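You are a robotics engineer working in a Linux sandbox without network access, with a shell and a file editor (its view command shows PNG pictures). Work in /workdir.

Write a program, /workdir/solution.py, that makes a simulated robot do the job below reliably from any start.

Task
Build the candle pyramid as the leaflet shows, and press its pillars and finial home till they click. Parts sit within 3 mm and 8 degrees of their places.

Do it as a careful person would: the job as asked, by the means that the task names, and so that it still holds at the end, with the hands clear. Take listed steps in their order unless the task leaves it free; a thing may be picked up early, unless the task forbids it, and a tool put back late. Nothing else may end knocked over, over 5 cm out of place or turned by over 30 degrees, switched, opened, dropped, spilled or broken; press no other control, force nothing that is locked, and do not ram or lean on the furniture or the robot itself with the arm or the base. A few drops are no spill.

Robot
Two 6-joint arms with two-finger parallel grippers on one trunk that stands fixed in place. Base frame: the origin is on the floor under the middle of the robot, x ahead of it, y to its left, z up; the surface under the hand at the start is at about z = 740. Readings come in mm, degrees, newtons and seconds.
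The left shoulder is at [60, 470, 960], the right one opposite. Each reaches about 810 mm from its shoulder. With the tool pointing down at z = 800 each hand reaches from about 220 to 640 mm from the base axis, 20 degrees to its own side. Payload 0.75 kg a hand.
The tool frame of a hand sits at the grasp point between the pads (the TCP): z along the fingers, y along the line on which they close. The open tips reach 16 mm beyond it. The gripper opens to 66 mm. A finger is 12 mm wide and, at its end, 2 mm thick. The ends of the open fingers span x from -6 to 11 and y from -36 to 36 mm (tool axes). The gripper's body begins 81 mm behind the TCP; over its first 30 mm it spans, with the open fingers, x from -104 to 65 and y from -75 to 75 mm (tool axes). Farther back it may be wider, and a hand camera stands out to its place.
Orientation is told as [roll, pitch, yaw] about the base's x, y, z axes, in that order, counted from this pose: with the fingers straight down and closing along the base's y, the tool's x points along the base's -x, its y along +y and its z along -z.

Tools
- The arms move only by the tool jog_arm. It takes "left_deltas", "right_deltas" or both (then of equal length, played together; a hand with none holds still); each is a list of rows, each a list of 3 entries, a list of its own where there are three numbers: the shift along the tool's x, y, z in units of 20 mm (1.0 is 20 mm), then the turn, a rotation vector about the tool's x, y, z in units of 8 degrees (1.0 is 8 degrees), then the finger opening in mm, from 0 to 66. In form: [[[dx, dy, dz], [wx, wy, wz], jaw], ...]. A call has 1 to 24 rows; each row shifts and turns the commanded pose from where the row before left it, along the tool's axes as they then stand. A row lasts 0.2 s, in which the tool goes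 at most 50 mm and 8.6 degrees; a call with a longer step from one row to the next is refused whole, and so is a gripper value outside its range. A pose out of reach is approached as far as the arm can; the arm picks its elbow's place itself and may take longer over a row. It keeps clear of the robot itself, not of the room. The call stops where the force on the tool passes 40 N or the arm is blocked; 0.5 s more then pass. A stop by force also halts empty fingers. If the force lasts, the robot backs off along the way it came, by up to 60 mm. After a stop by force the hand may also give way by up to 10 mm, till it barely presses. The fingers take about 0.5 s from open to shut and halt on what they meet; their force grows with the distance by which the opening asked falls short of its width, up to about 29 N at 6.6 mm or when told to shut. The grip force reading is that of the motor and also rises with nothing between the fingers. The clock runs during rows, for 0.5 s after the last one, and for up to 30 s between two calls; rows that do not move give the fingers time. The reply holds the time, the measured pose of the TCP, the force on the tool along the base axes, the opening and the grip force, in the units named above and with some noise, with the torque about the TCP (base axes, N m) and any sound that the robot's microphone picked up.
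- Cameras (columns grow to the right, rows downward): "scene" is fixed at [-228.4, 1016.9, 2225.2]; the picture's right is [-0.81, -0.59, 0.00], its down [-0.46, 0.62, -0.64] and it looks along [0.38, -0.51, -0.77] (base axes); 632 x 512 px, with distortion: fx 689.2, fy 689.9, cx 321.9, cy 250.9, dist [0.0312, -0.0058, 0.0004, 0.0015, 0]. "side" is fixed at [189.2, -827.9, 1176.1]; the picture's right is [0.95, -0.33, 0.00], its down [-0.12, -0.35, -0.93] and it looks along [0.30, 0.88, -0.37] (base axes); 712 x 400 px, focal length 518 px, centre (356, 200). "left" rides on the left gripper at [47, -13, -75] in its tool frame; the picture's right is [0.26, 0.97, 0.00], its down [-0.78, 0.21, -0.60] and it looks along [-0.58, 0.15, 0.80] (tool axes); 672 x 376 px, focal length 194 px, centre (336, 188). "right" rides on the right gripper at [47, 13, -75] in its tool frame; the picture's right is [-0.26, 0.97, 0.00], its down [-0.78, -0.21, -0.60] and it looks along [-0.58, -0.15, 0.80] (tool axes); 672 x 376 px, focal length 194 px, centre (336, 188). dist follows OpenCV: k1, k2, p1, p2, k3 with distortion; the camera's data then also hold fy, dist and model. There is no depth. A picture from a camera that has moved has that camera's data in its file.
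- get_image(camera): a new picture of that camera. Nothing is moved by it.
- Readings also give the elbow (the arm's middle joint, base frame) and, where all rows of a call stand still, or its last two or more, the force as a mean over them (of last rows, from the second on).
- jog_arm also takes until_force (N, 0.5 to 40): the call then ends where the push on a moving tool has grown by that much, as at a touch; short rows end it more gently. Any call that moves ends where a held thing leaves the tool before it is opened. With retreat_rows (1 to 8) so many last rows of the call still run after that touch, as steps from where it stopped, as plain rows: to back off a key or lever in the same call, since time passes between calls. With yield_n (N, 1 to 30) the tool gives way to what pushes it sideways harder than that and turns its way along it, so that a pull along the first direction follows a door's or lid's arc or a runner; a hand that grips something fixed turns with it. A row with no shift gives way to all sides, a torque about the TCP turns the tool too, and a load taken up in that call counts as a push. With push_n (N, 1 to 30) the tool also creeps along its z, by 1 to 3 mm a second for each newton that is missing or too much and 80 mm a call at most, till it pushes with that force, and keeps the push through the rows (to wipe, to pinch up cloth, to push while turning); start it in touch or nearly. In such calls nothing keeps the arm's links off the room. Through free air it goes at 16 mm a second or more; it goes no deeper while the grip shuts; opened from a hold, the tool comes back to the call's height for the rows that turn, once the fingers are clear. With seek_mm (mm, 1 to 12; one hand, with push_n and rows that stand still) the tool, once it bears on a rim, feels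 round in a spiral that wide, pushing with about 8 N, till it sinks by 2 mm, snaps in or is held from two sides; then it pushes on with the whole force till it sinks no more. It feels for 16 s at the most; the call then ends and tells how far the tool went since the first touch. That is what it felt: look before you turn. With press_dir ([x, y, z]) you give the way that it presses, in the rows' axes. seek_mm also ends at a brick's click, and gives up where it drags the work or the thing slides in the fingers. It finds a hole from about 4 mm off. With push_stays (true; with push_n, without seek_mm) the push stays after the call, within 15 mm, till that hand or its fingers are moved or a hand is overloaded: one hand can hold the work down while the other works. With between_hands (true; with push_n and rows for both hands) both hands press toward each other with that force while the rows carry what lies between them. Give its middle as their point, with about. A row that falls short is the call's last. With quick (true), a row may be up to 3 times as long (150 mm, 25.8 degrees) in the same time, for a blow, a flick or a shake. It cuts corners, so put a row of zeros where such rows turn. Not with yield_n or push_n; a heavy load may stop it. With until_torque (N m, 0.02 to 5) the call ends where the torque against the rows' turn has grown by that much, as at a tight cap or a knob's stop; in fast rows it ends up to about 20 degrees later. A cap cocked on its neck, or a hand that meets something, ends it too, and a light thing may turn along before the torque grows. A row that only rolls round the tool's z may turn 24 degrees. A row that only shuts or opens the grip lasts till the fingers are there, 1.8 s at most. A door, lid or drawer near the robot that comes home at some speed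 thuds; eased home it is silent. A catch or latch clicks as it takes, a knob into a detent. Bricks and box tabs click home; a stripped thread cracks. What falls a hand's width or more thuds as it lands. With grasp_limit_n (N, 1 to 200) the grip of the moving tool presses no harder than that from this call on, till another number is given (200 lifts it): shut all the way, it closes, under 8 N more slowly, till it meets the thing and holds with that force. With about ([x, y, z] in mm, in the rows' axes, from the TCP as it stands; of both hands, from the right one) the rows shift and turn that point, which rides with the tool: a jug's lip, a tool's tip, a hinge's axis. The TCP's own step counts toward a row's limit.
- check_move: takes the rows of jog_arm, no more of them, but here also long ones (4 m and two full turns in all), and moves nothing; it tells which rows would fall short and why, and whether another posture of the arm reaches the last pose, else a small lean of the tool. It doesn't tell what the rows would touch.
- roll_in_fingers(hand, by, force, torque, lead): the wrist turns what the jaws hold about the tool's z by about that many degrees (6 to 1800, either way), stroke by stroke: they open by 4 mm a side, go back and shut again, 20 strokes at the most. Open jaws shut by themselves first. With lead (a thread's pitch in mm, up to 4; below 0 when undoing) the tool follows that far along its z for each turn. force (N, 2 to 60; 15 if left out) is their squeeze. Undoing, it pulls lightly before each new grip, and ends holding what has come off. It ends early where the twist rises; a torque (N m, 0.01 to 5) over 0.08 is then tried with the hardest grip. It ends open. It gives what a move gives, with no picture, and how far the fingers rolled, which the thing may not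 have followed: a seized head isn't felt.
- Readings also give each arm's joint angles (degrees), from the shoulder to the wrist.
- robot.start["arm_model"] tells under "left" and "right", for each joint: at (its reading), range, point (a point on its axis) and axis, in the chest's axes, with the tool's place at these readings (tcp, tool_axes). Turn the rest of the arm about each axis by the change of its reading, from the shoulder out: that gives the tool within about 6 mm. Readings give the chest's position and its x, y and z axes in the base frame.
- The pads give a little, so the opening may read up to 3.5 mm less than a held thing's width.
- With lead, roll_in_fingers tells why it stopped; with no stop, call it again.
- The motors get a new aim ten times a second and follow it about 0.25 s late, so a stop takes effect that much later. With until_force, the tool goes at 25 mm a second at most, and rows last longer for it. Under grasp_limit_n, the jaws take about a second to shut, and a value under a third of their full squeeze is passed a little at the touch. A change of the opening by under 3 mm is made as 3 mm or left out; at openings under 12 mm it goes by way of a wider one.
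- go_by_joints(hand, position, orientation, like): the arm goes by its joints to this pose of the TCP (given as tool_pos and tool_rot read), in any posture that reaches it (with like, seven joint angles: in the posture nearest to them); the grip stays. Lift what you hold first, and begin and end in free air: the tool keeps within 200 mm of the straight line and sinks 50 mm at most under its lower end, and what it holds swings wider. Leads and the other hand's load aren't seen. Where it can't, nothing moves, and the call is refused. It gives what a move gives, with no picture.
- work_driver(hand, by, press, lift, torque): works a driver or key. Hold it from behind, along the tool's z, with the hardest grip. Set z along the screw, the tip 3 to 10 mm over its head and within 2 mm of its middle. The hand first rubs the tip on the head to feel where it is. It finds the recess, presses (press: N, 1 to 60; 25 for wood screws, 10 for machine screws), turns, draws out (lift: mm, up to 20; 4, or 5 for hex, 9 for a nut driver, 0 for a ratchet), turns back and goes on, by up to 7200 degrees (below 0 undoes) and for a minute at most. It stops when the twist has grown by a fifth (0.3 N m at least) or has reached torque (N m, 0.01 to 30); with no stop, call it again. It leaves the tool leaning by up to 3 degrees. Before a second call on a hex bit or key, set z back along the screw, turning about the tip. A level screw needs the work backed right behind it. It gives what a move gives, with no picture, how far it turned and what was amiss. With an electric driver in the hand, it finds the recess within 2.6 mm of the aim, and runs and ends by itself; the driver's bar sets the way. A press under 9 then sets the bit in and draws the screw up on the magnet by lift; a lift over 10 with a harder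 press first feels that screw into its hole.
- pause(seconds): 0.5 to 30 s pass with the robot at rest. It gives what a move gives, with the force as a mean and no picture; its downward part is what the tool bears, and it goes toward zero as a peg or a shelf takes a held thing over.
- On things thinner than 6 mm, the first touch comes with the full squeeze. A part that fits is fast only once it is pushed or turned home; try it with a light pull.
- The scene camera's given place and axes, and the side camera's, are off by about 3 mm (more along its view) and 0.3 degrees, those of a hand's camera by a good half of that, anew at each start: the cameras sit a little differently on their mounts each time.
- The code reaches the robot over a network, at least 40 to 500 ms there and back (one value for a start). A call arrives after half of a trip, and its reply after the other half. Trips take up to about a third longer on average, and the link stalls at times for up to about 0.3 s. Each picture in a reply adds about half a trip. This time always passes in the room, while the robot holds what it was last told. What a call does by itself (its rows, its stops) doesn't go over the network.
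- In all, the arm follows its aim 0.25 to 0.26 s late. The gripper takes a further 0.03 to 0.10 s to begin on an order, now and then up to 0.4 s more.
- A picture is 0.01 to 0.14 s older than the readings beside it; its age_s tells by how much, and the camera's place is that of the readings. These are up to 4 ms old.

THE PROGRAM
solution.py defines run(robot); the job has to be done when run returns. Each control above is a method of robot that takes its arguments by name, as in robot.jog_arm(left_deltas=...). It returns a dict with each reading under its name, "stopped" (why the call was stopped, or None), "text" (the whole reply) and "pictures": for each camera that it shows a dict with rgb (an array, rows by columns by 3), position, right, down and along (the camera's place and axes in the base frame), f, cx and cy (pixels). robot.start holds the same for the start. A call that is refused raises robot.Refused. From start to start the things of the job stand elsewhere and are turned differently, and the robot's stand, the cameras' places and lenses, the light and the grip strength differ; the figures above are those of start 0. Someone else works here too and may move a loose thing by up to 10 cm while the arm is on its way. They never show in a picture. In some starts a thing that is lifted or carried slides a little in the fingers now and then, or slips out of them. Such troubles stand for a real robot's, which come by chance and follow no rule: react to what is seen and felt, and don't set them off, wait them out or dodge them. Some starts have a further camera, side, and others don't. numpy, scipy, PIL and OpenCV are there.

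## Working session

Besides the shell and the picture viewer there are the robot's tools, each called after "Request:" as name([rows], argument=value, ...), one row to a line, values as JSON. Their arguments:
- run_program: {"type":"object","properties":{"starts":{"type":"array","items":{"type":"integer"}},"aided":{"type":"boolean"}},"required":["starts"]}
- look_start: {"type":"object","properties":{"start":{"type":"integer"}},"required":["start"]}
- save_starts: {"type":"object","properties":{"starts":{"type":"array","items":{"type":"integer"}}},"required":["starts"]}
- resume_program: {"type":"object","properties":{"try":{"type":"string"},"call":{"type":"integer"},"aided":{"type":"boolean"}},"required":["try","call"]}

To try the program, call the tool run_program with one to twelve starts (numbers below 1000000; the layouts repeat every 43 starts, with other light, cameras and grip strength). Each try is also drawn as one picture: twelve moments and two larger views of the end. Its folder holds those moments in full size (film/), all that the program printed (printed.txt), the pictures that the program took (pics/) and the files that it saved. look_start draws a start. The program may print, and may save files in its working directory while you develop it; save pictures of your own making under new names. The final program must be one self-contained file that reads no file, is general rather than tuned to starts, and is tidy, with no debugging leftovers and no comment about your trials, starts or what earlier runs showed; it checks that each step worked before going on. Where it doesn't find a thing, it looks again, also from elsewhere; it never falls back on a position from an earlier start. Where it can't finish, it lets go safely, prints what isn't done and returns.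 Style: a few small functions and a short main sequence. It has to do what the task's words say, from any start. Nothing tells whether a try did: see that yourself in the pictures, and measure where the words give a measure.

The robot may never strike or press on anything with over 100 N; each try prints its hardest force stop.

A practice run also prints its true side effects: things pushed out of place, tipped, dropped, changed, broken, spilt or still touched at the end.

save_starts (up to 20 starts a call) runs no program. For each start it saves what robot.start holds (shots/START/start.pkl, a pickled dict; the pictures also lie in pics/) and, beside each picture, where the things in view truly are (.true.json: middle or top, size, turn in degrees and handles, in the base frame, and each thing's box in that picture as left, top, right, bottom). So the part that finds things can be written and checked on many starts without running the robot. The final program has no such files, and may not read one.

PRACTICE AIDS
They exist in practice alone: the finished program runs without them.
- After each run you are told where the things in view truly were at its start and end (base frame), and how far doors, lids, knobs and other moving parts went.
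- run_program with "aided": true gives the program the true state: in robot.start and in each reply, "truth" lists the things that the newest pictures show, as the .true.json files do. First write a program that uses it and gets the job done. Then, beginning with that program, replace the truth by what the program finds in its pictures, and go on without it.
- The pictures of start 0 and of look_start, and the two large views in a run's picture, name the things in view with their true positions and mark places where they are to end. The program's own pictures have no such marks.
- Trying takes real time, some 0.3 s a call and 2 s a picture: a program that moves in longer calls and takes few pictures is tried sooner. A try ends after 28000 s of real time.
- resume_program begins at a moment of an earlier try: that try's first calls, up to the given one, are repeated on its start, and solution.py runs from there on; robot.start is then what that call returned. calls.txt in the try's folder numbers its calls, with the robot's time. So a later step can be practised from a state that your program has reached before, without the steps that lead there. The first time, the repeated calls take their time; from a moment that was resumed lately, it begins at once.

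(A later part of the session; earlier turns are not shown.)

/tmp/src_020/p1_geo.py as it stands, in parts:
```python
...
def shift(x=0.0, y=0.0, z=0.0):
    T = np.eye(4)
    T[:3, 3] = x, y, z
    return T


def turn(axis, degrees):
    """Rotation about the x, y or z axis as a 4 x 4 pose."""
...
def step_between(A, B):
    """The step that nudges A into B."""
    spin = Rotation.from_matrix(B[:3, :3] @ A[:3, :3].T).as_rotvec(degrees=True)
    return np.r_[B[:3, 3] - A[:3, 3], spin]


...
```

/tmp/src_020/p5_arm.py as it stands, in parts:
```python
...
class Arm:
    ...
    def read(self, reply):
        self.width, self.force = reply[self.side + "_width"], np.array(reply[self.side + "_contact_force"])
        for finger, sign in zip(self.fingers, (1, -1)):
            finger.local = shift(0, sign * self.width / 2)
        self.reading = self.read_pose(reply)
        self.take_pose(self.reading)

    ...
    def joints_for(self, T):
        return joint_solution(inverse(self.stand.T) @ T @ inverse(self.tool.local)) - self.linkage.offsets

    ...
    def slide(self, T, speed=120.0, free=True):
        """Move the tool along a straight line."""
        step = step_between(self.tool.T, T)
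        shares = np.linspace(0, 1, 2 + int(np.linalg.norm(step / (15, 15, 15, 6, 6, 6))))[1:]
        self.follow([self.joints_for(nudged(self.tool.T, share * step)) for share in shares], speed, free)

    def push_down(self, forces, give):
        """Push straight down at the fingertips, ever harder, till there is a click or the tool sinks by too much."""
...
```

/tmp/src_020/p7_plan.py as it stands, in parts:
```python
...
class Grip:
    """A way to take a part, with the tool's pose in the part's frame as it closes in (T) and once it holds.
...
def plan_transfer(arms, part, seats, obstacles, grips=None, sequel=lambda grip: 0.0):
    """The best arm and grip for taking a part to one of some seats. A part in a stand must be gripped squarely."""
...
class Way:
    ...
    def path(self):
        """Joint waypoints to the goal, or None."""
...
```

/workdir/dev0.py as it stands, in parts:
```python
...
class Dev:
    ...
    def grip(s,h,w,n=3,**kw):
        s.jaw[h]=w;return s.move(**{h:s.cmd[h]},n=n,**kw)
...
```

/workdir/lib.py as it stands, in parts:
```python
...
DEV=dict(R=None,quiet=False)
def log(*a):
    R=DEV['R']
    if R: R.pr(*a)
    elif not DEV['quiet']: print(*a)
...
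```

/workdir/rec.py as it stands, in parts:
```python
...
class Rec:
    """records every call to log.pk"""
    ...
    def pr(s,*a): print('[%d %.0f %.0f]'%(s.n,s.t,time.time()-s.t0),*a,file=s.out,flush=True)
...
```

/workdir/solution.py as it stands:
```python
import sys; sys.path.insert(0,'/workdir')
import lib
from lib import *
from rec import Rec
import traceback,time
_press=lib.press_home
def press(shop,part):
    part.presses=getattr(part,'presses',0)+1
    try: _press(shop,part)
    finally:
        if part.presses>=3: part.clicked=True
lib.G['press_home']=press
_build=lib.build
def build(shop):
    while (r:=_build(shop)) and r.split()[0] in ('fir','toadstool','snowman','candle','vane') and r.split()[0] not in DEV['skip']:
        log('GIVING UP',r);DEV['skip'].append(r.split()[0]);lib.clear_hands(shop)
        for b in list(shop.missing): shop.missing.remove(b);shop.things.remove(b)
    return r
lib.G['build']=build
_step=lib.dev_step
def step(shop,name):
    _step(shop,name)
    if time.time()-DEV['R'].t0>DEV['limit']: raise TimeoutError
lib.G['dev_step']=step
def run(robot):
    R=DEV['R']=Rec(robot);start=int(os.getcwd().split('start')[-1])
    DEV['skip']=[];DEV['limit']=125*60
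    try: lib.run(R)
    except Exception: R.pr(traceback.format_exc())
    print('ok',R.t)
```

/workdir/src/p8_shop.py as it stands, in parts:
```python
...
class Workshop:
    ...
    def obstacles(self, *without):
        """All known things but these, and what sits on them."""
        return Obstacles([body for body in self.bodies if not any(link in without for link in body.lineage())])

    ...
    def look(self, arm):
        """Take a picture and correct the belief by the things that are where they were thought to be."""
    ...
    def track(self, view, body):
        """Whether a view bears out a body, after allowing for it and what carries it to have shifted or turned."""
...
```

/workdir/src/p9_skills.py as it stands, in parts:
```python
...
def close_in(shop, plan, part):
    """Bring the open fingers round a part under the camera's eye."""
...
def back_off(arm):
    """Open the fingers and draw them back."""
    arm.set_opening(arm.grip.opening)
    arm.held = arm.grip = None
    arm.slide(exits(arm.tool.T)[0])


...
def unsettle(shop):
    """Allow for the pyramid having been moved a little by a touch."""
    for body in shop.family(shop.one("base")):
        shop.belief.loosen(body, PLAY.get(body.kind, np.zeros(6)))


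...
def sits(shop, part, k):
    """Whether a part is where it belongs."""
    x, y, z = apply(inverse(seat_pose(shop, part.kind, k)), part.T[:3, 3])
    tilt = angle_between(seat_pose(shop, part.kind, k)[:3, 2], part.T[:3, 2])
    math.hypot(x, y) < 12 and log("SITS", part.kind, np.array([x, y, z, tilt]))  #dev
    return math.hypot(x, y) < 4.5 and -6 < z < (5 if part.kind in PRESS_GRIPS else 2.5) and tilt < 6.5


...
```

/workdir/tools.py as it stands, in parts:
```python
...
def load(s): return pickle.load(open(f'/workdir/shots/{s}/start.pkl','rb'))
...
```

```bash
cd /workdir; cat src/p8_shop.py
```

```text
# ---------------------------------------------------------------- the workshop

LOOSE_KINDS = ["base", "turntable", "hub"] + ["vane"] * 6 + ["fir", "toadstool", "snowman", "finial"]
ON_STANDS = {
    "right board": [("candle", shift(*at)) for at in CANDLE_STANDS] + [("pillar", shift(*at)) for at in PILLAR_STANDS]
    + [("spindle", shift(*SPINDLE_STAND))],
    "left board": [("yoke", shift(0, 0, 8))],
}
SURVEY = [(370, 155, 945, -15, -10), (330, 165, 945, -30, 0), (500, 240, 945, -100, -35),
          (550, 430, 950, -105, -20), (385, 570, 945, -90, 25), (315, 550, 945, -65, 50)]
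PARKED = (300, 500, 990, -20, 10)
LEAFLET_FOOT = 5.0
FLAT = (10, 10, 0.05, 0.02, 0.02, 3)
ROUGHLY = (2.5, 2.5, 1, 3, 3, 3)
NUDGE = (5, 5, 2, 8, 8, 8)
SLIP = (4, 0.4, 6, 3, 12, 3)
RATTLE = (1, 1, 1, 4, 3, 3)
SPIN = (0.3, 0.3, 0.1, 0.5, 0.5, 3)
SEEN, FAINT, BORNE_OUT, WELL_BORNE_OUT = 18, 0.19, 0.27, 0.42


def own_side(arm, x, y, z, heading, tilt):
    """The tool pose that is given for the left arm, mirrored for the right one."""
    sign = 1 if arm.side == "left" else -1
    return tool_pose(x, sign * y, z, sign * heading, tilt)


def laid_flat(T):
    return shift(*T[:2, 3], TABLE_Z) @ turn("z", bearing(T[:3, 0]))


def pooled(scores, bodies):
    """How many edge points of these bodies a view should show, and the share that it bears out."""
    counts, shares = np.array([scores.get(body, (0, 0.0)) for body in bodies]).T
    return counts.sum(), counts @ shares / max(counts.sum(), 1)


@contextlib.contextmanager
def turned_by(body, angle):
    before = body.local
    body.local = before @ turn("z", angle)
    try:
        yield
    finally:
        body.local = before


class Workshop:
    """The two arms, and what is known of the things on the table."""

    def __init__(self, robot):
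        self.belief = Belief()
        self.arms = [Arm(robot, side, self.belief) for side in ("right", "left")]
        self.things, self.missing, self.outline = [], [], None

    @property
    def bodies(self):
        """The things whose places are known."""
        return [body for body in self.things if not any(link in self.missing for link in body.lineage())]

    def all(self, kind):
        return [body for body in self.things if body.kind == kind]

    def one(self, kind):
        return self.all(kind)[0]

    def other(self, arm):
        return self.arms[1 - self.arms.index(arm)]

    def around(self, arm):
        """All that an arm's camera may see."""
        return self.bodies + arm.fingers + self.other(arm).fingers + [self.other(arm).palm]

    def obstacles(self, *without):
        """All known things but these, and what sits on them."""
        return Obstacles([body for body in self.bodies if not any(link in without for link in body.lineage())])

    def in_the_way(self, arm):
        """All that a hand and its load have to keep clear of."""
        return Obstacles([body for body in self.around(arm) if body.parent is not arm.tool])

    def settle(self, body, parent, T, sigma, frame=None):
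        """Take a thing to be at this pose, on this parent."""
        self.belief.attach(body, parent, T, sigma, frame)
        if body in self.missing:
            self.missing.remove(body)
        if body not in self.things:
            self.things.append(body)
        return body

    def lose(self, body):
        body.local, body.parent, body.seat = body.T, None, None
        if body not in self.missing:
            self.missing.append(body)

    def travel(self, arm, T, opening=None, wanted=None):
        """Move a hand to a pose round the known things. The other one makes way first, unless it holds what is wanted."""
        other = self.other(arm)
        if abs(other.tool.T[1, 3]) < 420 and not (wanted and other.held is wanted):
            self.go(other, own_side(other, *PARKED))
        if opening is not None:
            arm.opening = opening
        self.go(arm, T)

    def go(self, arm, T):
        goal = arm.joints_for(T)
        path = Way(arm, goal, self.in_the_way(arm)).path()
        if path is None:
            raise Trouble("no free way")
        arm.follow(path)

    def fit(self, view, wanted):
        """Correct the belief by a view of these bodies; returns how well it shows each of them."""
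        bodies = self.around(view.arm)
        refine(self.belief, view, view.arm.camera, bodies, wanted)
        return matches(view, bodies, wanted)

    def look(self, arm):
        """Take a picture and correct the belief by the things that are where they were thought to be."""
        view = arm.view(arm.picture(), arm.q)
        wanted = [body for body in self.bodies if body.kind != "leaflet"
                  and np.linalg.norm(body.middle - view.T[:3, 3]) < 300 + body.shape.radius] + arm.fingers
        saved = self.belief.save()
        view.scores = self.fit(view, wanted)
        doubted = [body for body, (count, share) in view.scores.items() if count >= SEEN and share < FAINT + 0.03]
        if doubted:
            self.belief.restore(saved)
            self.fit(view, [body for body in wanted if body not in doubted])
            view.scores = matches(view, self.around(arm), wanted)
        dev_look(self, arm, view, doubted)  #dev
        return view

    def family(self, body):
        """A body and all that it carries."""
        return [body] + [other for other in self.bodies if body in other.lineage()[1:]]

    def confirm(self, view, body, sigma, frame=None):
        """Whether a view doesn't speak against a body, if need be after letting it have moved within these spreads."""
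        count, share = pooled(view.scores, self.family(body))
        if count < SEEN or share > WELL_BORNE_OUT:
            return True
        return (self.try_moved(view, body, np.eye(4), sigma, frame) or share > (FAINT if body.parent else BORNE_OUT)
                or self.stands_out(view, body))

    def stands_out(self, view, body):
        """Whether a view shows a seated part by its colour, as it may where a shadow hides its edges."""
        others = [other for other in self.bodies if other is not body]
        return body.kind not in SUPPORTS and body.seat is not None and colour_share(body, self.placed([view]), others) > 0.7

    def try_moved(self, view, body, change, sigma, frame=None):
        """Take a body to have moved by about this change, if the view then fits clearly better."""
        family = self.family(body)
        saved, before = self.belief.save(), pooled(view.scores, family)[1]
        start = body.local = body.local @ change
        self.belief.loosen(body, sigma, frame)
        count, share = pooled(self.fit(view, family), family)
        toppled = not body.parent and angle_between(start[2, :3], body.local[2, :3]) > 18
        better = share > max(before + 0.04, 0.31) + 4 / (count + 1) and not toppled
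        log("moved?", body.kind, count, round(before, 2), "->", round(share, 2), "YES" * int(better), step_between(saved[1][self.belief.nodes.index(body)]["local"], body.local))  #dev
        if better:
            view.scores = matches(view, self.around(view.arm), list({*view.scores, *family} & {*self.around(view.arm)}))
        else:
            self.belief.restore(saved)
            view.T = view.arm.camera.T
        return better

    def follow_spin(self, view, body):
        """Find out whether a round body has spun; by whole steps of its pattern only if what it carries is missed."""
        family, period = self.family(body), PERIODS[body.kind]

        def try_turns(yaws, enough):
            def shown(yaw):
                with turned_by(body, yaw):
                    scores = matches(view, self.around(view.arm), family, 2.0)
                return sum(count * (min(share, enough) - 0.3) for count, share in scores.values())
            if yaw := max(yaws, key=shown):
                self.try_moved(view, body, turn("z", yaw), SPIN)
        count, share = pooled(view.scores, family)
        if count >= SEEN and share < 0.55:
            try_turns(range(-period // 2, period // 2, 5), 1)
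        missed = [part for part in family[1:] if pooled(view.scores, [part])[0] > 3 * SEEN and view.scores[part][1] < FAINT]
        if pooled(view.scores, family)[1] > BORNE_OUT and not all(self.confirm(view, part, RATTLE) for part in missed):
            try_turns(range(0, 360, period), 0.35)

    def track(self, view, body):
        """Whether a view bears out a body, after allowing for it and what carries it to have shifted or turned."""
        for arm in self.arms:
            if arm.held is body:
                return self.confirm(view, body, SLIP if arm is view.arm else np.maximum(SLIP, 4), arm.tool.T @ arm.grip.pads)
        root = body.lineage()[-1]
        steady = root.kind not in SUPPORTS or self.confirm(view, root, np.multiply(FLAT, 0.7))
        for link in body.lineage():
            if link.kind in ("turntable", "hub") or self.family(link) == self.all("base"):
                self.follow_spin(view, link)
        if body.kind in SUPPORTS or pooled(view.scores, self.family(body))[0] < SEEN:
            return steady
        return self.confirm(view, body, np.multiply(NUDGE, 0.5 if body.parent else 1), shift(*body.middle))

    def turn_round(self, view, body):
        """Whether a view shows a loose thing to lie the other way round; if so, it is taken to lie that way."""
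        if body.parent or body.kind not in TWINS:
            return False
        others, views = [other for other in self.bodies if other is not body], self.placed([view])
        same, score = best_fit(body.kind, [body.T], views, others)
        found, score = better_twin(same, score, views, others, 0.25)
        if found is same or score < GOOD_FIT:
            return False
        self.settle(body, None, found.T, ROUGHLY, shift(*found.middle))
        return True

    def look_at(self, point, distance, arms=None):
        """Views of a point from several sides, each as soon as it is taken; by default by a near and free hand."""
        for arm in arms or [min(self.arms, key=lambda arm: np.linalg.norm(arm.stand.T[:3, 3] - point) + 300 * bool(arm.held))]:
            for swing, tilt in ((-45, 5), (0, -15), (45, 5)):
                T = tool_pose(0, 0, 0, bearing(point - arm.stand.T[:3, 3]) + swing, tilt)
                stops = [shift(*point - T[:3, :3] @ [-0.7 * way, 0, 0.7 * way] + UP * rise) @ T
                         for way, rise in ((distance, 0), (distance, 50), (1.5 * distance, 0), (distance, 110))]
                obstacles = self.obstacles(arm.held)
                stop = next((T for T in stops if strain(arm.joints_for(T)) < 3 and hand_clearance(arm, T, obstacles) > 20), None)
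                if stop is not None:
                    with contextlib.suppress(Trouble):
                        self.travel(arm, stop, None if arm.held else 66)
                        yield self.look(arm)

    def look_across(self, arm, point):
        """The other hand's view of a point near a hand, from across that hand's line of sight; None if there is none."""
        other, obstacles = self.other(arm), self.in_the_way(self.other(arm))
        sight, stops, costs = bearing(point - arm.camera.T[:3, 3]), [], []
        for heading, slope, distance, swing, tilt in itertools.product(
                range(0, 360, 15), (25, 35, 45), (170, 210, 260), (-40, -20, 0, 20, 40), (0, 20, 40)):
            eye = point - distance * tool_pose(0, 0, 0, heading, 90 - slope)[:3, 2]
            stops.append(tool_pose(*eye, heading + swing, tilt) @ shift(*-other.camera.local[:3, 3]))
            costs.append(distance / 60 + abs(swing) / 40 + 5 * math.cos(math.radians(heading - sight)) ** 2)

        def hindrance(k):
            line = np.linspace(point, apply(stops[k], other.camera.local[:3, 3]), 60)[7:]
            free = all(body.shape.gaps(apply(inverse(body.T), line), 3).min() > 2
                       for body in self.around(other) if body not in [arm.held] + other.fingers)
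            free &= hand_shape(66).gaps(apply(inverse(stops[k]), line[np.linalg.norm(line - line[-1], axis=1) > 30])).min() > 6
            return 0.0 if free and hand_clearance(other, stops[k] @ shift(-15, 0, 15), obstacles) > 20 \
                and hand_clearance(other, stops[k], obstacles) > 20 else np.inf
        cost, k = cheapest(costs + strain(other.joints_for(np.array(stops))), hindrance, 1)
        log("  across", round(cost, 1), k is not None and (round(bearing(point - apply(stops[k], other.camera.local[:3, 3])) - sight), stops[k][:3, 3].round()))  #dev
        if cost > 9:
            return None
        if np.linalg.norm(other.tool.T[:3, 3] - stops[k][:3, 3]) > 10:
            other.opening = 66
            self.go(other, stops[k])
        return self.look(other)

    def look_again(self, body):
        """Look from several sides where a thing last was; if it isn't clearly there, search the table round there."""
        x, y = np.clip(body.middle[:2], (280, -520), (620, 520))
        root, views = body.lineage()[-1], []
        for view in self.look_at(np.array([x, y, TABLE_Z if body in self.missing else body.middle[2]]), 200):
            views.append(view)
            count, share = view.scores.get(body, (0, 0))
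            if count >= SEEN and (body.parent or body.kind in SUPPORTS or share > 0.5) and self.track(view, body):
                return
        if views and (not body.parent or any(pooled(view.scores, [body])[0] >= SEEN for view in views)):
            self.lose(body if any(pooled(view.scores, self.family(root))[1] > 0.2 for view in views) else root)
            self.search(views, (x - 200, x + 200, y - 200, y + 200))

    def find_missing(self):
        """Search all over the table for the missing things; returns whether none is left missing."""
        for distance in (200, 140):
            if self.missing:
                spots = [(x, y, TABLE_Z) for y in (-400, -150, 150, 400) for x in (350, 560)]
                self.search([view for spot in spots for view in self.look_at(np.array(spot), distance)])
        return not self.missing

    def survey(self, offset):
        """Look over the table with both hands, calibrate the arms and find the things."""
        self.things = [Body(kind, np.eye(4)) for kind in LOOSE_KINDS]
        self.missing = list(self.things)
        right, left = self.arms
        left.follow([left.joints_for(own_side(left, 330, 260, 1000, -30, 0))])
        views = []
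        for arm in self.arms:
            shots = []
            for stop in SURVEY:
                arm.follow([arm.joints_for(own_side(arm, *np.add(stop, offset)))])
                shots.append((arm.picture(), arm.q))
            arm.gain = table_gain([picture for picture, _ in shots])
            views += [arm.view(*shot) for shot in shots]
        for arm in self.arms:
            self.find_board(arm, [view for view in views if view.arm is arm])
        self.outline = Sweep(self.placed(views), self.bodies, (100, 900, -900, 900), 1).table_outline()
        self.search([view for view in views if view.arm is left], (200, 800, -300, 340), ["base"])
        for arm in (left, right):
            own, board = [view for view in views if view.arm is arm], self.one(arm.side + " board")
            if arm is right:
                self.link_arms(own)
            for view in own[::-1]:
                self.refit(view, [body for body in self.bodies if board not in body.lineage()])
        self.find_leaflet(self.placed(views))
        self.find_standing_vanes(views)
        self.search(views)

    def refit(self, view, wanted):
        """Correct the belief by an earlier view."""
        now = view.arm.q
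        view.arm.assume(view.q)
        scores = self.fit(view, wanted)
        view.arm.assume(now)
        return scores

    @staticmethod
    def placed(views):
        return [view.arm.place(view) for view in views]

    def find_board(self, arm, views):
        """Find the board on an arm's side, and calibrate the arm on it."""
        kind = arm.side + " board"
        area = (200, 780, 0, 640) if arm.side == "left" else (200, 780, -660, 0)
        board = Body(kind, np.eye(4))
        for body in [board] + [Body(part, at, board) for part, at in ON_STANDS[kind]]:
            self.settle(body, body.parent, body.T, (0.4, 0.4, 0.1, 0.7, 0.7, 0.5))
        saved = self.belief.save()
        for T in Sweep(views, [], area, 3).guesses(kind, 4):
            self.belief.restore(saved)
            self.settle(board, None, T, np.multiply(FLAT, (2, 2, 1, 1, 1, 1.7)))
            scores = [pooled(self.refit(view, self.family(board) + arm.fingers), self.family(board)) for view in views]
            log(kind, [round(share, 2) for _, share in scores])  #dev
            if np.median([share for _, share in scores]) > 0.33:
                return
        self.belief.restore(saved)
        raise Trouble(f"the {kind} isn't in sight")

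    def link_arms(self, views):
        """Bring the right arm, whose views these are, roughly into line with the left one's place for the base."""
        base, board = self.one("base"), self.one("right board")
        others, (x, y, _) = [body for body in self.bodies if body is not base], base.middle
        sweep = Sweep(self.placed(views), others, (x - 170, x + 170, y - 170, y + 170))
        sweep.allowed = np.linalg.norm(sweep.xy - (x, y), axis=-1) < 55
        if base in self.bodies and (found := sweep.locate(base, views, others)):
            on_board = apply(inverse(board.T), found.middle)
            log("link", found.middle - base.middle)  #dev
            for k in (0, 1):
                row = self.belief.sensitivity(base, base.middle) - self.belief.sensitivity(board, base.middle)
                self.belief.measure(row[k], (apply(board.T, on_board) - base.middle)[k], 3)

    def find_leaflet(self, views):
        guess = Sweep(views, self.bodies, (520, 920, -350, 400)).guesses("leaflet", 1)[0]
        guesses = [shift(x, 0, LEAFLET_FOOT) @ laid_flat(guess) @ turn("z", share * bearing(guess[:3, 0]))
                   for x in (0, -15, -30) for share in (0, -1)]
        self.things.append(best_fit("leaflet", guesses, views, self.bodies)[0])

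    def find_standing_vanes(self, views):
        board = self.one("left board")
        for vane, stand in zip(self.all("vane"), VANE_STANDS):
            found, score = best_fit("vane", [board.T @ stand], views, self.bodies)
            log("stand", round(score, 2), step_between(np.eye(4), inverse(board.T @ stand) @ found.T))  #dev
            if score > GOOD_FIT and np.abs(step_between(board.T @ stand, found.T)).max() < 8:
                self.settle(vane, board, board.T @ stand, (1, 0.5, 1.2, 2, 2, 2))

    def on_table(self, xy, margin):
        """Whether places lie on the table, in front of the leaflet."""
        free = depth_inside(self.outline, xy) > margin
        for leaflet in self.all("leaflet"):
            x, y = np.moveaxis((xy - leaflet.T[:2, 3]) @ leaflet.T[:2, :2], -1, 0)
            free &= (x < -margin) | (np.abs(y) > 215 + margin)
        return free

    def search(self, views, area=SEARCH_AREA, kinds=None):
        """Look for the missing things in these views."""
        sweep = Sweep(self.placed(views), self.bodies, area)
        for body in [body for body in self.missing if kinds is None or body.kind in kinds]:
            sweep.allowed = self.on_table(sweep.xy, 80 if body.kind == "base" else 0)
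            found = sweep.locate(body, views, self.bodies)
            log("found", body.kind, found and found.middle.round(), found and found.T[2, :3].round(2))  #dev
            if found and body.kind in SUPPORTS:
                flipped = found.T[:3, 0] @ body.T[:3, 0] < 0
                self.settle(body, None, laid_flat(found.T) @ turn("z", 180 * flipped), FLAT)
            elif found:
                self.settle(body, None, found.T, ROUGHLY, shift(*found.middle))
```

```bash
cd /workdir; cat lib.py rec.py /tmp/ck.py /tmp/t19.py /tmp/fp.py; cat /tmp/lf; ls /tmp/*.py | tr '\n' ' '
```

```text
import re,copy,collections,contextlib,math,numpy as np,cv2,json,os,itertools,functools,glob
from scipy.spatial.transform import Rotation
from scipy.spatial import cKDTree
cv2.setNumThreads(1)
G=globals()
def src(n): return open(os.environ.get('SRC','/workdir/src')+'/'+n).read()
def _ex(n): exec(compile(src(n).replace('~','') if n.endswith('txt') else src(n),'/workdir/src/'+n,'exec'),G)
for n in ('p1_geo.py','p2_shapes.py','p3_parts.txt'): _ex(n)
SOLIDS['other finger']=mirrored(SOLIDS['finger'])
SHAPES={k:Shape(v) for k,v in SOLIDS.items()}
PIXEL_OFFSET=0.5
RGB=np.array([(150,172,150),(85,45,25),(205,175,105),(205,195,150),(200,195,188),(160,30,25),(25,80,35),(170,120,30),(45,30,15),(22,22,20)],float)
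LIGHTNESS=np.r_[np.log(RGB.mean(1)),5.0]
COLOURS=json.load(open('/workdir/colours.json'))
for n in sorted(os.listdir(os.environ.get('SRC','/workdir/src'))):
    if n>'p3z' and n.endswith('.py'): _ex(n)
COLOUR_FIT=colour_table()
if "lenient_table" in G: LENIENT_FIT=lenient_table()
DEV=dict(R=None,quiet=False)
def log(*a):
    R=DEV['R']
    if R: R.pr(*a)
    elif not DEV['quiet']: print(*a)
def dev_look(shop,arm,view,doubted):
    R=DEV['R']
    if R:
        R.note(what='look',side=arm.side,T=view.T.copy(),gain=arm.gain,bodies=[(b.kind,b.T.copy(),view.scores.get(b),b is arm.held) for b in shop.bodies+arm.fingers],q=arm.q.copy(),tool=arm.tool.T.copy())
        d=[(b.kind,int(view.scores[b][0]),round(float(view.scores[b][1]),2)) for b in doubted if 'finger' not in b.kind]
        if d: R.pr('   doubted',*d)
np.set_printoptions(precision=2,suppress=True,linewidth=200,legacy='1.25')
import pickle
def dev_follow(arm,error,heading,free):
    R=DEV['R']
    if R:
        R.note(what='go',side=arm.side,error=error,q=arm.q.copy(),aim=arm.aim.copy(),heading=heading,trim=arm.trim.copy(),free=free,held=arm.held and arm.held.kind)
        if free and (arm.astray or abs(error).max()>1.5): R.pr('  astray',error)
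def dev_step(shop,name):
    R=DEV['R'];log('STEP',name)
    if R:
        for a in shop.arms:a.robot=None
        pickle.dump(shop,open(f'ck{R.n}.pkl','wb'))
        for a in shop.arms:a.robot=R
import pickle,time,os,sys
class Rec:
    """records every call to log.pk"""
    def __init__(s,robot):
        s.robot=robot;s.start=robot.start;s.Refused=robot.Refused;s.part=0;s.f=open('log00.pk','wb');s.n=0;s.t=robot.start.get('t',0);s.t0=time.time();s.put(dict(name='start',reply=dict(robot.start)))
        s.out=open('out.txt','w')
    def put(s,x):
        if s.f.tell()>15e6: s.f.close();s.part+=1;s.f=open('log%02d.pk'%s.part,'wb')
        pickle.dump(x,s.f);s.f.flush()
    def pr(s,*a): print('[%d %.0f %.0f]'%(s.n,s.t,time.time()-s.t0),*a,file=s.out,flush=True)
    def note(s,**k): s.put(dict(name='note',n=s.n,**k))
    def __getattr__(s,name):
        def call(**k):
            try: r=getattr(s.robot,name)(**k)
            except s.Refused as e:
                s.pr('REFUSED',name,e);s.put(dict(name=name,args=k,refused=str(e)));raise
            s.n+=1;s.t=r.get('t',s.t);s.put(dict(name=name,args=k,reply=dict(r),n=s.n))
            x=[l for l in r['text'].split('\n') if not l.startswith(('left_','right_','chest','t:','left joints','right joints','stops so far'))]
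            if name!='get_image' and (x or r['stopped']): s.pr('>>',r['stopped'],*x)
            return r
        return call
def records(run):
    import glob
    for name in sorted(glob.glob(f'/workdir/runs/{run}/log*.pk')):
        f=open(name,'rb')
        while 1:
            try: yield pickle.load(f)
            except (EOFError,pickle.UnpicklingError): break
from mock import *
def ckshop(run,s,n):
    shop=pickle.load(open(f'/workdir/runs/{run}_start{s}/ck{n}.pkl','rb'));M=Mock(shop)
    for a in shop.arms:a.robot=M
    def look(arm): M.t+=.7;return V()
    shop.look=look
    return shop,M
from mock import *
keep=sys.argv[2].split(',')
def lg(*a):
    if a[0].strip() in keep: print('%.1f'%(time.time()-t0),*a)
lib.G["log"]=lg;lib.G["TRIES"]=5
for s in eval(sys.argv[1]):
    shop,M=mockshop(s%100)
    if s>=100: scatter(shop,s,s//100%5)
    t0=time.time();r=build(shop);print('==',s,r,'cpu %.0f sim %.0f calls %d'%(time.time()-t0,M.t,M.calls),shop.one('base').T[:2,3],flush=True)
import glob,re,sys
for f in sorted(glob.glob('/workdir/runs/0[12]*/out.txt')):
    run=f.split('/')[-2]
    if run<sys.argv[1]: continue
    on=False;o=[]
    for l in open(f):
        l=re.sub(r'^\[(\d+) \d+ \d+\]\s*','',l.strip());w=l.split()
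        if not w: continue
        if w[0]=='STEP': on='finial' in l;click='click' in l;o+=['|'] if on and click else []
        if not on: continue
        if 'heard: snap' in l: o.append('SNAP')
        if click:
            if w[0]=='PRESS': o.append(w[2][0])
            if w[0]=='width': o.append('w'+w[1])
            if w[0]=='push':
                n=[float(x) for x in re.findall(r'-?\d+\.?\d*',l.split('force')[1].split('dq')[0])];o.append('%s:%.0fN/%.1f,%.1f'%(w[1],n[2],(n[3]**2+n[4]**2)**.5,n[5]))
            if w[0]=='TROUBLE': o.append('T:'+('left tool' if 'left the tool' in l else ' '.join(w[6:10])))
    if o: print(run[:3],run.split('start')[1],*o)
#!/bin/bash
# lf run start from to include-pattern
W=${W:-170} /tmp/lg $1 $2 $3 $4 zzzz | grep "$5"
/tmp/a.py /tmp/a1.py /tmp/a2.py /tmp/a3.py /tmp/a4.py /tmp/ba2.py /tmp/built.py /tmp/ck.py /tmp/cr.py /tmp/e1.py /tmp/e2.py /tmp/e3.py /tmp/e4.py /tmp/e5.py /tmp/e6.py /tmp/e7.py /tmp/e8.py /tmp/e9.py /tmp/ed.py /tmp/final.py /tmp/fp.py /tmp/g1.py /tmp/g2.py /tmp/gs.py /tmp/h0.py /tmp/h1.py /tmp/h2.py /tmp/h3.py /tmp/h4.py /tmp/ikfit.py /tmp/mock.py /tmp/ms.py /tmp/n1.py /tmp/pk.py /tmp/raw.py /tmp/sh.py /tmp/sh2.py /tmp/sol.py /tmp/sol_010.py /tmp/st.py /tmp/st2.py /tmp/st3.py /tmp/survey_opt.py /tmp/t1.py /tmp/t10.py /tmp/t11.py /tmp/t12.py /tmp/t13.py /tmp/t14.py /tmp/t15.py /tmp/t16.py /tmp/t17.py /tmp/t18.py /tmp/t19.py /tmp/t2.py /tmp/t20.py /tmp/t21.py /tmp/t22.py /tmp/t23.py /tmp/t24.py /tmp/t25.py /tmp/t26.py /tmp/t27.py /tmp/t28.py /tmp/t3.py /tmp/t30.py /tmp/t31.py /tmp/t32.py /tmp/t33.py /tmp/t34.py /tmp/t35.py /tmp/t36.py /tmp/t37.py /tmp/t38.py /tmp/t39.py /tmp/t4.py /tmp/t40.py /tmp/t41.py /tmp/t42.py /tmp/t43.py /tmp/t44.py /tmp/t45.py /tmp/t46.py /tmp/t47.py /tmp/t48.py /tmp/t49.py /tmp/t5.py /tmp/t50.py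 /tmp/t51.py /tmp/t52.py /tmp/t53.py /tmp/t6.py /tmp/t60.py /tmp/t61.py /tmp/t62.py /tmp/t63.py /tmp/t64.py /tmp/t65.py /tmp/t66.py /tmp/t67.py /tmp/t68.py /tmp/t7.py /tmp/t70.py /tmp/t71.py /tmp/t72.py /tmp/t8.py /tmp/t9.py /tmp/tri.py /tmp/tx.py /tmp/u1.py /tmp/u2.py /tmp/u3.py /tmp/u4.py /tmp/v1.py /tmp/v2.py 
```

```bash
cd /workdir; python3 /tmp/fp.py 014 | cut -c1-400; W=200 /tmp/lg 020 439 675 760 zzzz | head -90
```

```text
015 260 | l SNAP T:left tool | l T:left tool | l T:left tool
015 269 | l T:it isn't where it | l T:left tool | N T:no grip would do
015 276 | r w5.3 8:-0N/7.3,-18.9 T:it didn't click | r SNAP w6.2 8:16N/2.7,-1.3 14:20N/3.1,-2.3 20:26N/2.9,-2.5 25:27N/3.1,-2.5 30:38N/2.1,-2.9 T:stopped in row 4
015 285 | r SNAP T:left tool | r w6.1 8:13N/2.8,-1.8 14:22N/2.2,-2.3 20:29N/1.8,-2.5 25:35N/1.2,-2.8 T:stopped in row 4 | r T:left tool
015 293 | l SNAP w5.4 8:12N/2.6,-2.5 14:24N/1.6,-3.3 20:31N/1.4,-3.6 25:38N/1.5,-3.7 T:stopped in row 2
018 309 |
018 326 | l SNAP w6.6
019 389 | l w5.1 8:12N/3.2,-2.9 SNAP T:left tool
019 396 SNAP
019 398 | l SNAP w6.3 T:left tool
019 401 | l T:it isn't where it | l w4.8 8:13N/2.8,-2.9 14:23N/1.5,-4.3 20:31N/1.0,-4.6 25:33N/1.9,-4.8 SNAP 30:36N/2.3,-5.5 T:left tool
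019 414 | r w5.6 8:1N/5.1,-15.9 T:it didn't click | r w13.7 8:15N/2.3,-0.7 14:19N/3.0,-0.7 20:32N/2.7,-1.0 25:31N/4.1,-1.4 30:38N/3.9,-1.5 SNAP 34:30N/6.0,-18.8
019 417 SNAP
019 422 | l SNAP T:left tool
019 428 | l w5.4 8:11N/2.4,-2.5 SNAP 14:21N/1.7,-4.3 T:left tool
020 430 | l w14.3 8:12N/1.8,-0.6 14:18N/1.4,-2.9 20:20N/2.7,-13.9 T:it didn't click | l w6.5 8:14N/1.1,-0.6 14:18N/1.8,-1.4 SNAP 20:28N/1.1,-3.2
020 432 | l SNAP T:left tool
020 433 | l SNAP T:left tool
020 434 | l T:it isn't where it | l T:it isn't where it | l T:it isn't where it
020 435 | l SNAP w7.0
020 436 | r T:left tool | r SNAP T:left tool
020 437 SNAP
020 438 | r T:it isn't where it | r w5.0 8:13N/2.0,-2.2 SNAP 14:22N/2.0,-4.0 T:left tool
020 439 | l T:left tool | l w5.9 8:1N/5.0,-13.9 T:it didn't click | l T:left tool
020 441 SNAP
675 at [0. 0. -4.] [0.36 -0.22 -0.09 -0.16 -0.18 -0.01] [4.3 -7. 1.2]
676 at [0. 0. -11.5] [1.53 -1.75 5.12 -0.66 -0.46 -0.15] [2.1 -4. 12.5]
679 moved? finial 71.0 0.32 -> 0.38 [-2.44 -1.31 -0.52 -1.17 2.4 -0.66]
679 left (69, 0.32) True
679 SITS finial [-0.02 0.01 1.89 0.85]
679 STEP the click of finial 1
679 PRESS finial left 2.1 [-0.18 -0.18 -0.97] [-54. 35. 56. 4. 75. -8.]
681 near finial (66, 0.47) [7.13 -6.62 -33.14 -0.07 -0.07 0.13]
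683 near finial (72, 0.44) [2.74 -4.1 -15.92 0.13 0.06 0.01]
684 close [-0.23 -0.37 -0.25 -0.02 0.13 0.1]
685 >> stopped in row 2 (left hand): the held thing left the tool; the commanded pose is now the measured one stopped in row 2 (left hand): the held thing left the tool; the commanded pose is now the 
685 TROUBLE the click of finial 1 stopped in row 2 (left hand): the held thing left the tool; the commanded pose is now the measured one
687 astray [-0.07 0.54 0.79 -0.15 -0.26 0.02]
687 STEP the click of finial 1
687 PRESS finial left 2.29 [-0.09 -0.24 -0.97] [-56. 37. 52. 11. 79. -36.]
689 near finial (63, 0.31) [5.66 -1.58 -39.01 0.33 -0.85 0.48]
689 moved? finial 63.0 0.32 -> 0.39 [-2.44 -1.78 -0.18 -2.68 4.12 -0.33]
691 near finial (70, 0.32) [3.83 -0.58 -18.23 -0.05 0.09 -0.07]
691 moved? finial 72.0 0.32 -> 0.32 [-0.35 -0.35 -0.33 0.45 0.53 -1.39]
692 close [0.68 1.09 2.18 -0.4 0.34 0.02]
693 close [0.14 0.84 1.08 -0.3 0.24 0.03]
694 width 5.9
695 push 8 bend [-0. 0.99 0.7 -0.19 0.56 0.] force [0.4 1.3 1.4] moved [-3.89 3.19 -13.9 1.87 1.43 -0.07] dq [-0.11 0.89 0.77 -0.14 0.7 0.08] 5.9
699 moved? finial 62.0 0.39 -> 0.36 [0.33 -0.25 0.41 -1.08 -0.15 -0.76]
699 SITS finial [0.03 -0.4 1.01 0.57]
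699 TROUBLE the click of finial 1 it didn't click
699 STEP the click of finial 1
699 PRESS finial left 2.14 [-0.25 -0.07 -0.97] [-51. 36. 55. -3. 76. 24.]
701 near finial (67, 0.32) [0.94 -7.41 -36.71 0.69 0.17 0.01]
701 moved? finial 67.0 0.32 -> 0.33 [-0.92 0.49 -0.09 0.48 0.11 -0.64]
703 near finial (74, 0.33) [1.53 -4.1 -12.89 -0.23 -0.05 0.09]
703 moved? base 1433.0 0.42 -> 0.42 [0.04 -0.04 -0. -0. -0. 0.06]
703 moved? finial 75.0 0.34 -> 0.37 [-2.38 1.14 0.02 2.08 1.93 1.31]
704 close [1.21 0.33 0.49 0.16 0.1 0.01]
705 >> stopped in row 2 (left hand): the held thing left the tool; the commanded pose is now the measured one stopped in row 2 (left hand): the held thing left the tool; the commanded pose is now the 
705 TROUBLE the click of finial 1 stopped in row 2 (left hand): the held thing left the tool; the commanded pose is now the measured one
707 astray [0.04 0.43 0.78 -0.17 -0.26 0.17]
710 doubted ('vane', 27, 0.2)
712 doubted ('spindle', 20, 0.17)
719 doubted ('vane', 40, 0.19)
719 INSPECT [('turntable', array([0.61, 0.56, 0.59, 0.65, 0.61])), ('hub', array([0.56, 0.52, 0.6 , 0.52, 0.47])), ('vane', array([0.61, 0.44, 0.44, 0.76, 0.63])), ('vane', array([0.2 , 0.7 , 0.63, 0.
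719 SITS turntable [0.65 0.74 -0.51 1.35]
719 SITS hub [-0.19 0.22 1.04 0.62]
719 SITS vane [-0.01 0.05 0.63 2.23]
719 SITS vane [-0.03 -0.02 0.73 2.67]
719 SITS vane [0.32 -0.11 0.34 2.29]
719 SITS vane [0.1 0.02 0.9 2.57]
719 SITS vane [0.35 -0.23 -0.3 1.98]
719 SITS vane [0.21 0.09 0.34 2.65]
719 SITS fir [-0.1 -0.39 0.11 0.05]
719 SITS toadstool [-0.35 0. -0.42 0.75]
719 SITS snowman [0.56 0.19 -0.34 0.62]
719 SITS finial [0.05 -0.5 1.85 0.5]
719 SITS candle [-0.16 0.23 -0.65 0.62]
719 SITS candle [-0.05 0.12 -1.13 0.38]
719 SITS candle [-0.11 -0.25 -0.67 0.41]
719 SITS candle [0.25 0.63 -1.95 0.29]
719 SITS pillar [0.35 -0.26 0.36 0.33]
719 SITS pillar [0.31 0.24 -0.38 0.38]
719 SITS spindle [-0.08 1.37 0.18 0.63]
719 SITS yoke [-0.78 0.24 -0.95 0.54]
```

```bash
cd /workdir; cp solution.py /tmp/solution_020.py; export OMP_NUM_THREADS=1 OPENBLAS_NUM_THREADS=1
cat > dev20.py <<'EOF'
import sys; sys.path.insert(0,'/workdir')
import lib
from lib import *
from rec import Rec
import traceback,time,pickle
def press(shop,part,grips,dx,arms=None,top=38):
    plan=plan_transfer(arms or shop.arms,part,[part.T],shop.obstacles(part),grips)
    arm=plan.arm
    log('PRESS',dx,arm and arm.side,round(plan.cost,2),*([plan.grip.T[:3,2],(part.T@plan.grip.T)[:3,1],arm.joints_for(part.T@plan.grip.T).round()] if arm else []))
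    plan=plan._replace(grip=plan.grip.but(T=plan.grip.T@shift(dx,0,0)))
    try:
        close_in(shop,plan,part);arm.failures.clear()
        unsettle(shop)
        start=arm.tool.T
        arm.slide(shift(0,0,-7)@start,40,free=False)
        log('  touch',step_between(start,arm.tool.T),arm.force,arm.width)
        shop.look(arm)
        part.clicked=False
        arm.push_down((8,14,20,25),9)
    except Trouble as t: log('TROUBLE',t)
    if arm.grip: back_off(arm)
    shop.track(shop.look(arm),part);sits(shop,part,0)
def run(robot):
    R=DEV['R']=Rec(robot)
    shop=pickle.load(open('/workdir/runs/020_start439/ck679.pkl','rb'))
    for a in shop.arms:a.robot=R
    part=shop.one('finial')
    try:
        rolled=[Grip(shift(0,0,43.5)@turn('x',roll),0,9,abs(roll)/15,15.5,spare=0) for roll in (-20,-14,-8,8,14,20)]
        for dx in (0,2,-2,4,-4): press(shop,part,rolled,dx)
        for dx in (0,3,-3): press(shop,part,rolled,dx,shop.arms[:1])
    except Exception: R.pr(traceback.format_exc())
    print('ok',R.t)
EOF
cp dev20.py solution.py; python3 -c "
import lib,pickle
from lib import *
shop=pickle.load(open('/workdir/runs/020_start439/ck679.pkl','rb'));part=shop.one('finial');print(part.T[:3,3])
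rolled=[Grip(shift(0,0,43.5)@turn('x',roll),0,9,abs(roll)/15,15.5,spare=0) for roll in (-20,-14,-8,8,14,20)]
for arm in shop.arms:
  plan=plan_transfer([arm],part,[part.T],shop.obstacles(part),rolled);print(arm.side,plan.cost,plan.arm and (plan.grip.T[:3,2],(part.T@plan.grip.T)[:3,1],arm.joints_for(part.T@plan.grip.T).round()))
"
```

```text
[409.92  21.16 921.32]
right 3.5201440964126 (array([ 0.29, -0.17, -0.94]), array([0.52, 0.78, 0.34]), array([53., 38., 52.,  4., 71., 82.]))
left 2.7034938894800096 (array([-0.12, -0.21, -0.97]), array([ 0.81, -0.54,  0.23]), array([-55.,  36.,  53.,   8.,  78.,  65.]))
```

Request:
resume_program(try="020_start439", call=679)

```text
start 439: the program ran to its end; ended at 1167 s after 11 calls; force stops 0; side effects: none; picture: runs/021_start439/film.png
truly, at the start (base frame, mm): pyramid base middle [553.0, 52.0, 755.0], turned 51.0 degrees; turntable middle [440.0, -175.0, 769.0], turned -92.0 degrees; wooden fir middle [391.0, -352.0, 776.0], turned -147.0 degrees; toadstool middle [511.0, -357.0, 770.0], turned -1.0 degrees; snowman middle [431.0, -276.0, 774.0], turned 78.0 degrees; pyramid candle middle [561.0, -144.0, 782.0], turned -92.0 degrees; pyramid candle middle [559.0, -206.0, 782.0], turned -92.0 degrees; pyramid candle middle [557.0, -268.0, 782.0], turned -92.0 degrees; pyramid candle middle [555.0, -330.0, 782.0], turned -92.0 degrees; brass spindle middle [637.0, -336.0, 817.0], turned -92.0 degrees; yoke middle [571.0, 315.0, 761.0], turned 8.0 degrees; rotor hub middle [383.0, 292.0, 762.0], turned -152.0 degrees; vane middle [378.0, 394.0, 766.0], turned -82.0 degrees; vane middle [425.0, 401.0, 766.0], turned -82.0 degrees; vane middle [473.0, 407.0, 766.0], turned -82.0 degrees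; vane middle [520.0, 414.0, 766.0], turned -82.0 degrees
truly, at the end (base frame, mm): pyramid base middle [409.0, 23.0, 755.0], turned -33.0 degrees; turntable middle [409.0, 23.0, 777.0], turned -23.0 degrees; wooden fir middle [379.0, 32.0, 807.0], turned -53.0 degrees; toadstool middle [415.0, -7.0, 800.0], turned 88.0 degrees; snowman middle [431.0, 43.0, 804.0], turned 156.0 degrees; pyramid candle middle [399.0, 100.0, 790.0], turned -52.0 degrees; pyramid candle middle [334.0, 0.0, 790.0], turned -68.0 degrees; pyramid candle middle [418.0, -55.0, 790.0], turned -50.0 degrees; pyramid candle middle [483.0, 46.0, 790.0], turned -23.0 degrees; brass spindle middle [409.0, 23.0, 846.0], turned -39.0 degrees; yoke middle [409.0, 23.0, 875.0], turned -33.0 degrees; rotor hub middle [410.0, 23.0, 914.0], turned -52.0 degrees; vane middle [387.0, -32.0, 923.0], turned -112.0 degrees; vane middle [469.0, 31.0, 923.0], turned 8.0 degrees; vane middle [350.0, 15.0, 924.0], turned -172.0 degrees; vane middle [447.0, -24.0, 923.0], turned -52.0 degrees
ok 1167.0
```

```bash
cd /workdir; cut -c1-230 runs/021_start439/out.txt
```

```text
[0 1146 0] PRESS 0 left 2.7 [-0.12 -0.21 -0.97] [ 0.81 -0.54  0.23] [-55.  36.  53.   8.  78.  65.]
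[2 1151 24]   near finial (61, 0.29817722011210074) [  9.2   -4.25 -35.91   0.04   0.07   0.44]
[2 1151 25] moved? finial 57.0 0.3 -> 0.33  [-0.67  0.09 -0.11  0.04  1.85 -0.42]
[4 1154 39]   near finial (65, 0.290203619718676) [  2.61  -2.19 -14.91  -0.03  -0.1    0.16]
[4 1154 40] moved? base 1516.0 0.42 -> 0.42  [ 0.07 -0.02  0.   -0.    0.    0.05]
[4 1154 40] moved? finial 65.0 0.29 -> 0.37  [-0.42  0.01  0.43 -1.34 -0.82  0.12]
[5 1157 56]   close [ 0.35 -0.28  1.12  0.12  0.09 -0.07]
[6 1159 74]   touch [ 1.09 -0.95 -0.89 -0.62 -0.46 -0.15] [ 3.8 -4.3  7.5] 9.4
[7 1159 81]    doubted ('hub', 118, 0.2) ('pillar', 19, 0.11)
[8 1163 131]   push 8 bend [-0.    0.99  0.7  -0.1   0.58  0.  ] force [-1.1  2.6 12.7] moved [-1.45  2.61 -1.73  0.73  0.4  -0.02] dq [-0.   -0.05  0.3   0.09  0.57  0.07] 10.1
[9 1165 151] >> None heard: snap
[9 1165 151]   push 14 bend [-0.    1.73  1.23 -0.17  1.02  0.  ] force [-1.7  2.9 20.1] moved [-1.02  2.03 -3.23  0.68  0.31 -0.1 ] dq [-0.01  0.05  0.09  0.11  0.58  0.15] 10.8
[11 1167 174] >> stopped in row 1 (left hand): the held thing left the tool; the commanded pose is now the measured one stopped in row 1 (left hand): the held thing left the tool; the commanded pose is now the measured one
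[11 1167 174] Traceback (most recent call last):
  File "solution.py", line 30, in run
    for dx in (0,2,-2,4,-4): press(shop,part,rolled,dx)
                             ~~~~~^^^^^^^^^^^^^^^^^^^^^
  File "solution.py", line 21, in press
    if arm.grip: back_off(arm)
                 ~~~~~~~~^^^^^
  File "/workdir/src/p9_skills.py", line 37, in back_off
    arm.set_opening(arm.grip.opening)
    ~~~~~~~~~~~~~~~^^^^^^^^^^^^^^^^^^
  File "/workdir/src/p5_arm.py", line 199, in set_opening
    self.jog([self.aim] * 2)
    ~~~~~~~~^^^^^^^^^^^^^^^^
  File "/workdir/src/p5_arm.py", line 195, in jog
    raise Trouble(reply["stopped"] or "out of reach")
lib.Trouble: stopped in row 1 (left hand): the held thing left the tool; the commanded pose is now the measured one
```

```bash
cd /workdir; python3 - <<'EOF'
s=open('dev20.py').read()
s=s.replace("arm.push_down((8,14,20,25),9)","part.clicked=False;arm.push_down((10,24),9)").replace("if arm.grip: back_off(arm)","arm.grip=arm.grip.but(opening=20);back_off(arm)")
s=s.replace("for dx in (0,2,-2,4,-4): press(shop,part,rolled,dx)","for dx in (3,-3,5,-5): press(shop,part,rolled,dx)").replace("        for dx in (0,3,-3): press(shop,part,rolled,dx,shop.arms[:1])\n","")
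s=s.replace("    shop.track(shop.look(arm),part);sits(shop,part,0)\n","").replace("        shop.look(arm)\n","")
open('dev20.py','w').write(s)
EOF
cp dev20.py solution.py
```

```text
(no output)
```

Request:
resume_program(try="020_start439", call=679)

```text
start 439: the program ran to its end; ended at 1193 s after 23 calls; force stops 0; side effects: pyramid finial is still touched; picture: runs/022_start439/film.png
truly, at the start (base frame, mm): pyramid base middle [553.0, 52.0, 755.0], turned 51.0 degrees; turntable middle [440.0, -175.0, 769.0], turned -92.0 degrees; wooden fir middle [391.0, -352.0, 776.0], turned -147.0 degrees; toadstool middle [511.0, -357.0, 770.0], turned -1.0 degrees; snowman middle [431.0, -276.0, 774.0], turned 78.0 degrees; pyramid candle middle [561.0, -144.0, 782.0], turned -92.0 degrees; pyramid candle middle [559.0, -206.0, 782.0], turned -92.0 degrees; pyramid candle middle [557.0, -268.0, 782.0], turned -92.0 degrees; pyramid candle middle [555.0, -330.0, 782.0], turned -92.0 degrees; brass spindle middle [637.0, -336.0, 817.0], turned -92.0 degrees; yoke middle [571.0, 315.0, 761.0], turned 8.0 degrees; rotor hub middle [383.0, 292.0, 762.0], turned -152.0 degrees; vane middle [378.0, 394.0, 766.0], turned -82.0 degrees; vane middle [425.0, 401.0, 766.0], turned -82.0 degrees; vane middle [473.0, 407.0, 766.0], turned -82.0 degrees; vane middle [520.0, 414.0, 766.0], turned -82.0 degrees
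truly, at the end (base frame, mm): pyramid base middle [409.0, 23.0, 755.0], turned -33.0 degrees; turntable middle [409.0, 23.0, 777.0], turned -26.0 degrees; wooden fir middle [380.0, 34.0, 807.0], turned -56.0 degrees; toadstool middle [413.0, -7.0, 800.0], turned 84.0 degrees; snowman middle [433.0, 43.0, 804.0], turned 152.0 degrees; pyramid candle middle [399.0, 100.0, 790.0], turned -52.0 degrees; pyramid candle middle [334.0, 0.0, 790.0], turned -69.0 degrees; pyramid candle middle [418.0, -55.0, 790.0], turned -50.0 degrees; pyramid candle middle [483.0, 46.0, 790.0], turned -23.0 degrees; brass spindle middle [408.0, 23.0, 846.0], turned -50.0 degrees; yoke middle [409.0, 22.0, 875.0], turned -33.0 degrees; rotor hub middle [409.0, 29.0, 980.0], turned -66.0 degrees; vane middle [372.0, -19.0, 991.0], turned -126.0 degrees; vane middle [467.0, 25.0, 998.0], turned -6.0 degrees; vane middle [348.0, 35.0, 980.0], turned 175.0 degrees; vane middle [431.0, -24.0, 1000.0], turned -66.0 degrees
ok 1192.3
```

```bash
cd /workdir; cut -c1-230 runs/022_start439/out.txt
```

```text
[0 1146 0] PRESS 3 left 2.7 [-0.12 -0.21 -0.97] [ 0.81 -0.54  0.23] [-55.  36.  53.   8.  78.  65.]
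[2 1151 21]   near finial (59, 0.3715247712094834) [  9.17  -3.88 -32.55  -0.06   0.18   0.08]
[2 1151 22] moved? finial 62.0 0.37 -> 0.39  [ 0.57 -0.77 -0.05 -1.05 -0.26 -1.67]
[4 1154 39]   near finial (62, 0.34000251595937797) [  3.5   -1.93 -15.71  -0.18  -0.1    0.08]
[4 1154 40] moved? finial 61.0 0.34 -> 0.33  [-0.14 -0.23  0.37 -1.29 -0.56  0.52]
[5 1158 57]   close [-0.11 -0.71  1.09  0.08 -0.03 -0.09]
[6 1160 79]   touch [ 0.58 -0.75 -0.79 -0.62 -0.46 -0.04] [ 4.  -4.4  7.3] 9.4
[7 1162 110] >> None heard: snap
[7 1162 110]   push 10 bend [-0.    1.24  0.88 -0.12  0.72 -0.  ] force [-1.3  1.6 14.3] moved [-2.06  3.15 -2.99  0.84  0.67  0.  ] dq [ 0.03 -0.03  0.47 -0.06  0.63  0.09] 10.8
[10 1166 145] PRESS -3 left 2.73 [-0.11 -0.22 -0.97] [ 0.84 -0.48  0.23] [-55.  37.  52.   9.  79.  61.]
[12 1168 154]   near finial (62, 0.27262424134556834) [  8.72  -3.9  -34.03  -0.32   0.05   0.  ]
[12 1168 155] moved? finial 62.0 0.27 -> 0.29  [ 0.76  0.18 -0.15 -0.52 -0.74  0.49]
[14 1171 169]    doubted ('hub', 120, 0.19) ('finial', 63, 0.21)
[14 1171 169]   near finial (63, 0.20883985291534346) [  3.81  -1.97 -14.61  -0.02  -0.03  -0.07]
[14 1171 170] moved? finial 67.0 0.21 -> 0.26  [ 0.66 -0.96  0.03 -1.4   0.98 -0.12]
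[15 1175 184]   close [-0.5  -0.29  0.32  0.15 -0.05  0.04]
[16 1177 214]   touch [ 0.15 -0.07 -0.39 -0.54 -0.4   0.05] [ 0.8 -1.5  5.4] 7.7
[17 1179 242]   push 10 bend [-0.    1.24  0.87 -0.15  0.71  0.  ] force [ 3.3 -3.5 14.9] moved [-2.26  2.76 -6.11  1.16  0.75 -0.09] dq [-0.04  0.3   0.45  0.03  0.63  0.12] 13.6
[18 1182 274]   push 24 bend [-0.    2.97  2.09 -0.35  1.69  0.  ] force [-0.2 -0.9 17.6] moved [ -3.85   6.28 -29.05   2.64   2.14   0.17] dq [ 0.12  1.34  1.57 -0.22  0.48  0.  ] 11.9
[21 1191 380] PRESS 5 left 2.72 [-0.12 -0.21 -0.97] [ 0.83 -0.52  0.23] [-55.  36.  53.   8.  78.  64.]
[23 1192 400]    doubted ('hub', 112, 0.15) ('vane', 66, 0.08) ('vane', 195, 0.05) ('vane', 87, 0.05) ('vane', 110, 0.04) ('vane', 118, 0.07) ('vane', 223, 0.06) ('finial', 57, 0.1) ('yoke', 84, 0.15)
[23 1192 400]   near finial (57, 0.09591483911112544) [  6.57  -3.96 -36.96   0.34   0.07   0.39]
[23 1192 401] moved? base 1318.0 0.16 -> 0.17  [-0.15 -0.02 -0.    0.   -0.    0.11]
[23 1192 401] moved? hub 847.0 0.07 -> 0.07  [  0.04  -0.35   0.02  -0.02  -0.77 -28.67]
[23 1192 401] moved? finial 57.0 0.1 -> 0.13  [ 1.47 -0.78 -0.14 -1.91 -1.34  0.03]
[23 1192 401] TROUBLE it isn't where it was
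[23 1192 401] Traceback (most recent call last):
  File "solution.py", line 28, in run
    for dx in (3,-3,5,-5): press(shop,part,rolled,dx)
                           ~~~~~^^^^^^^^^^^^^^^^^^^^^
  File "solution.py", line 20, in press
    arm.grip=arm.grip.but(opening=20);back_off(arm)
             ^^^^^^^^^^^^
AttributeError: 'NoneType' object has no attribute 'but'
```

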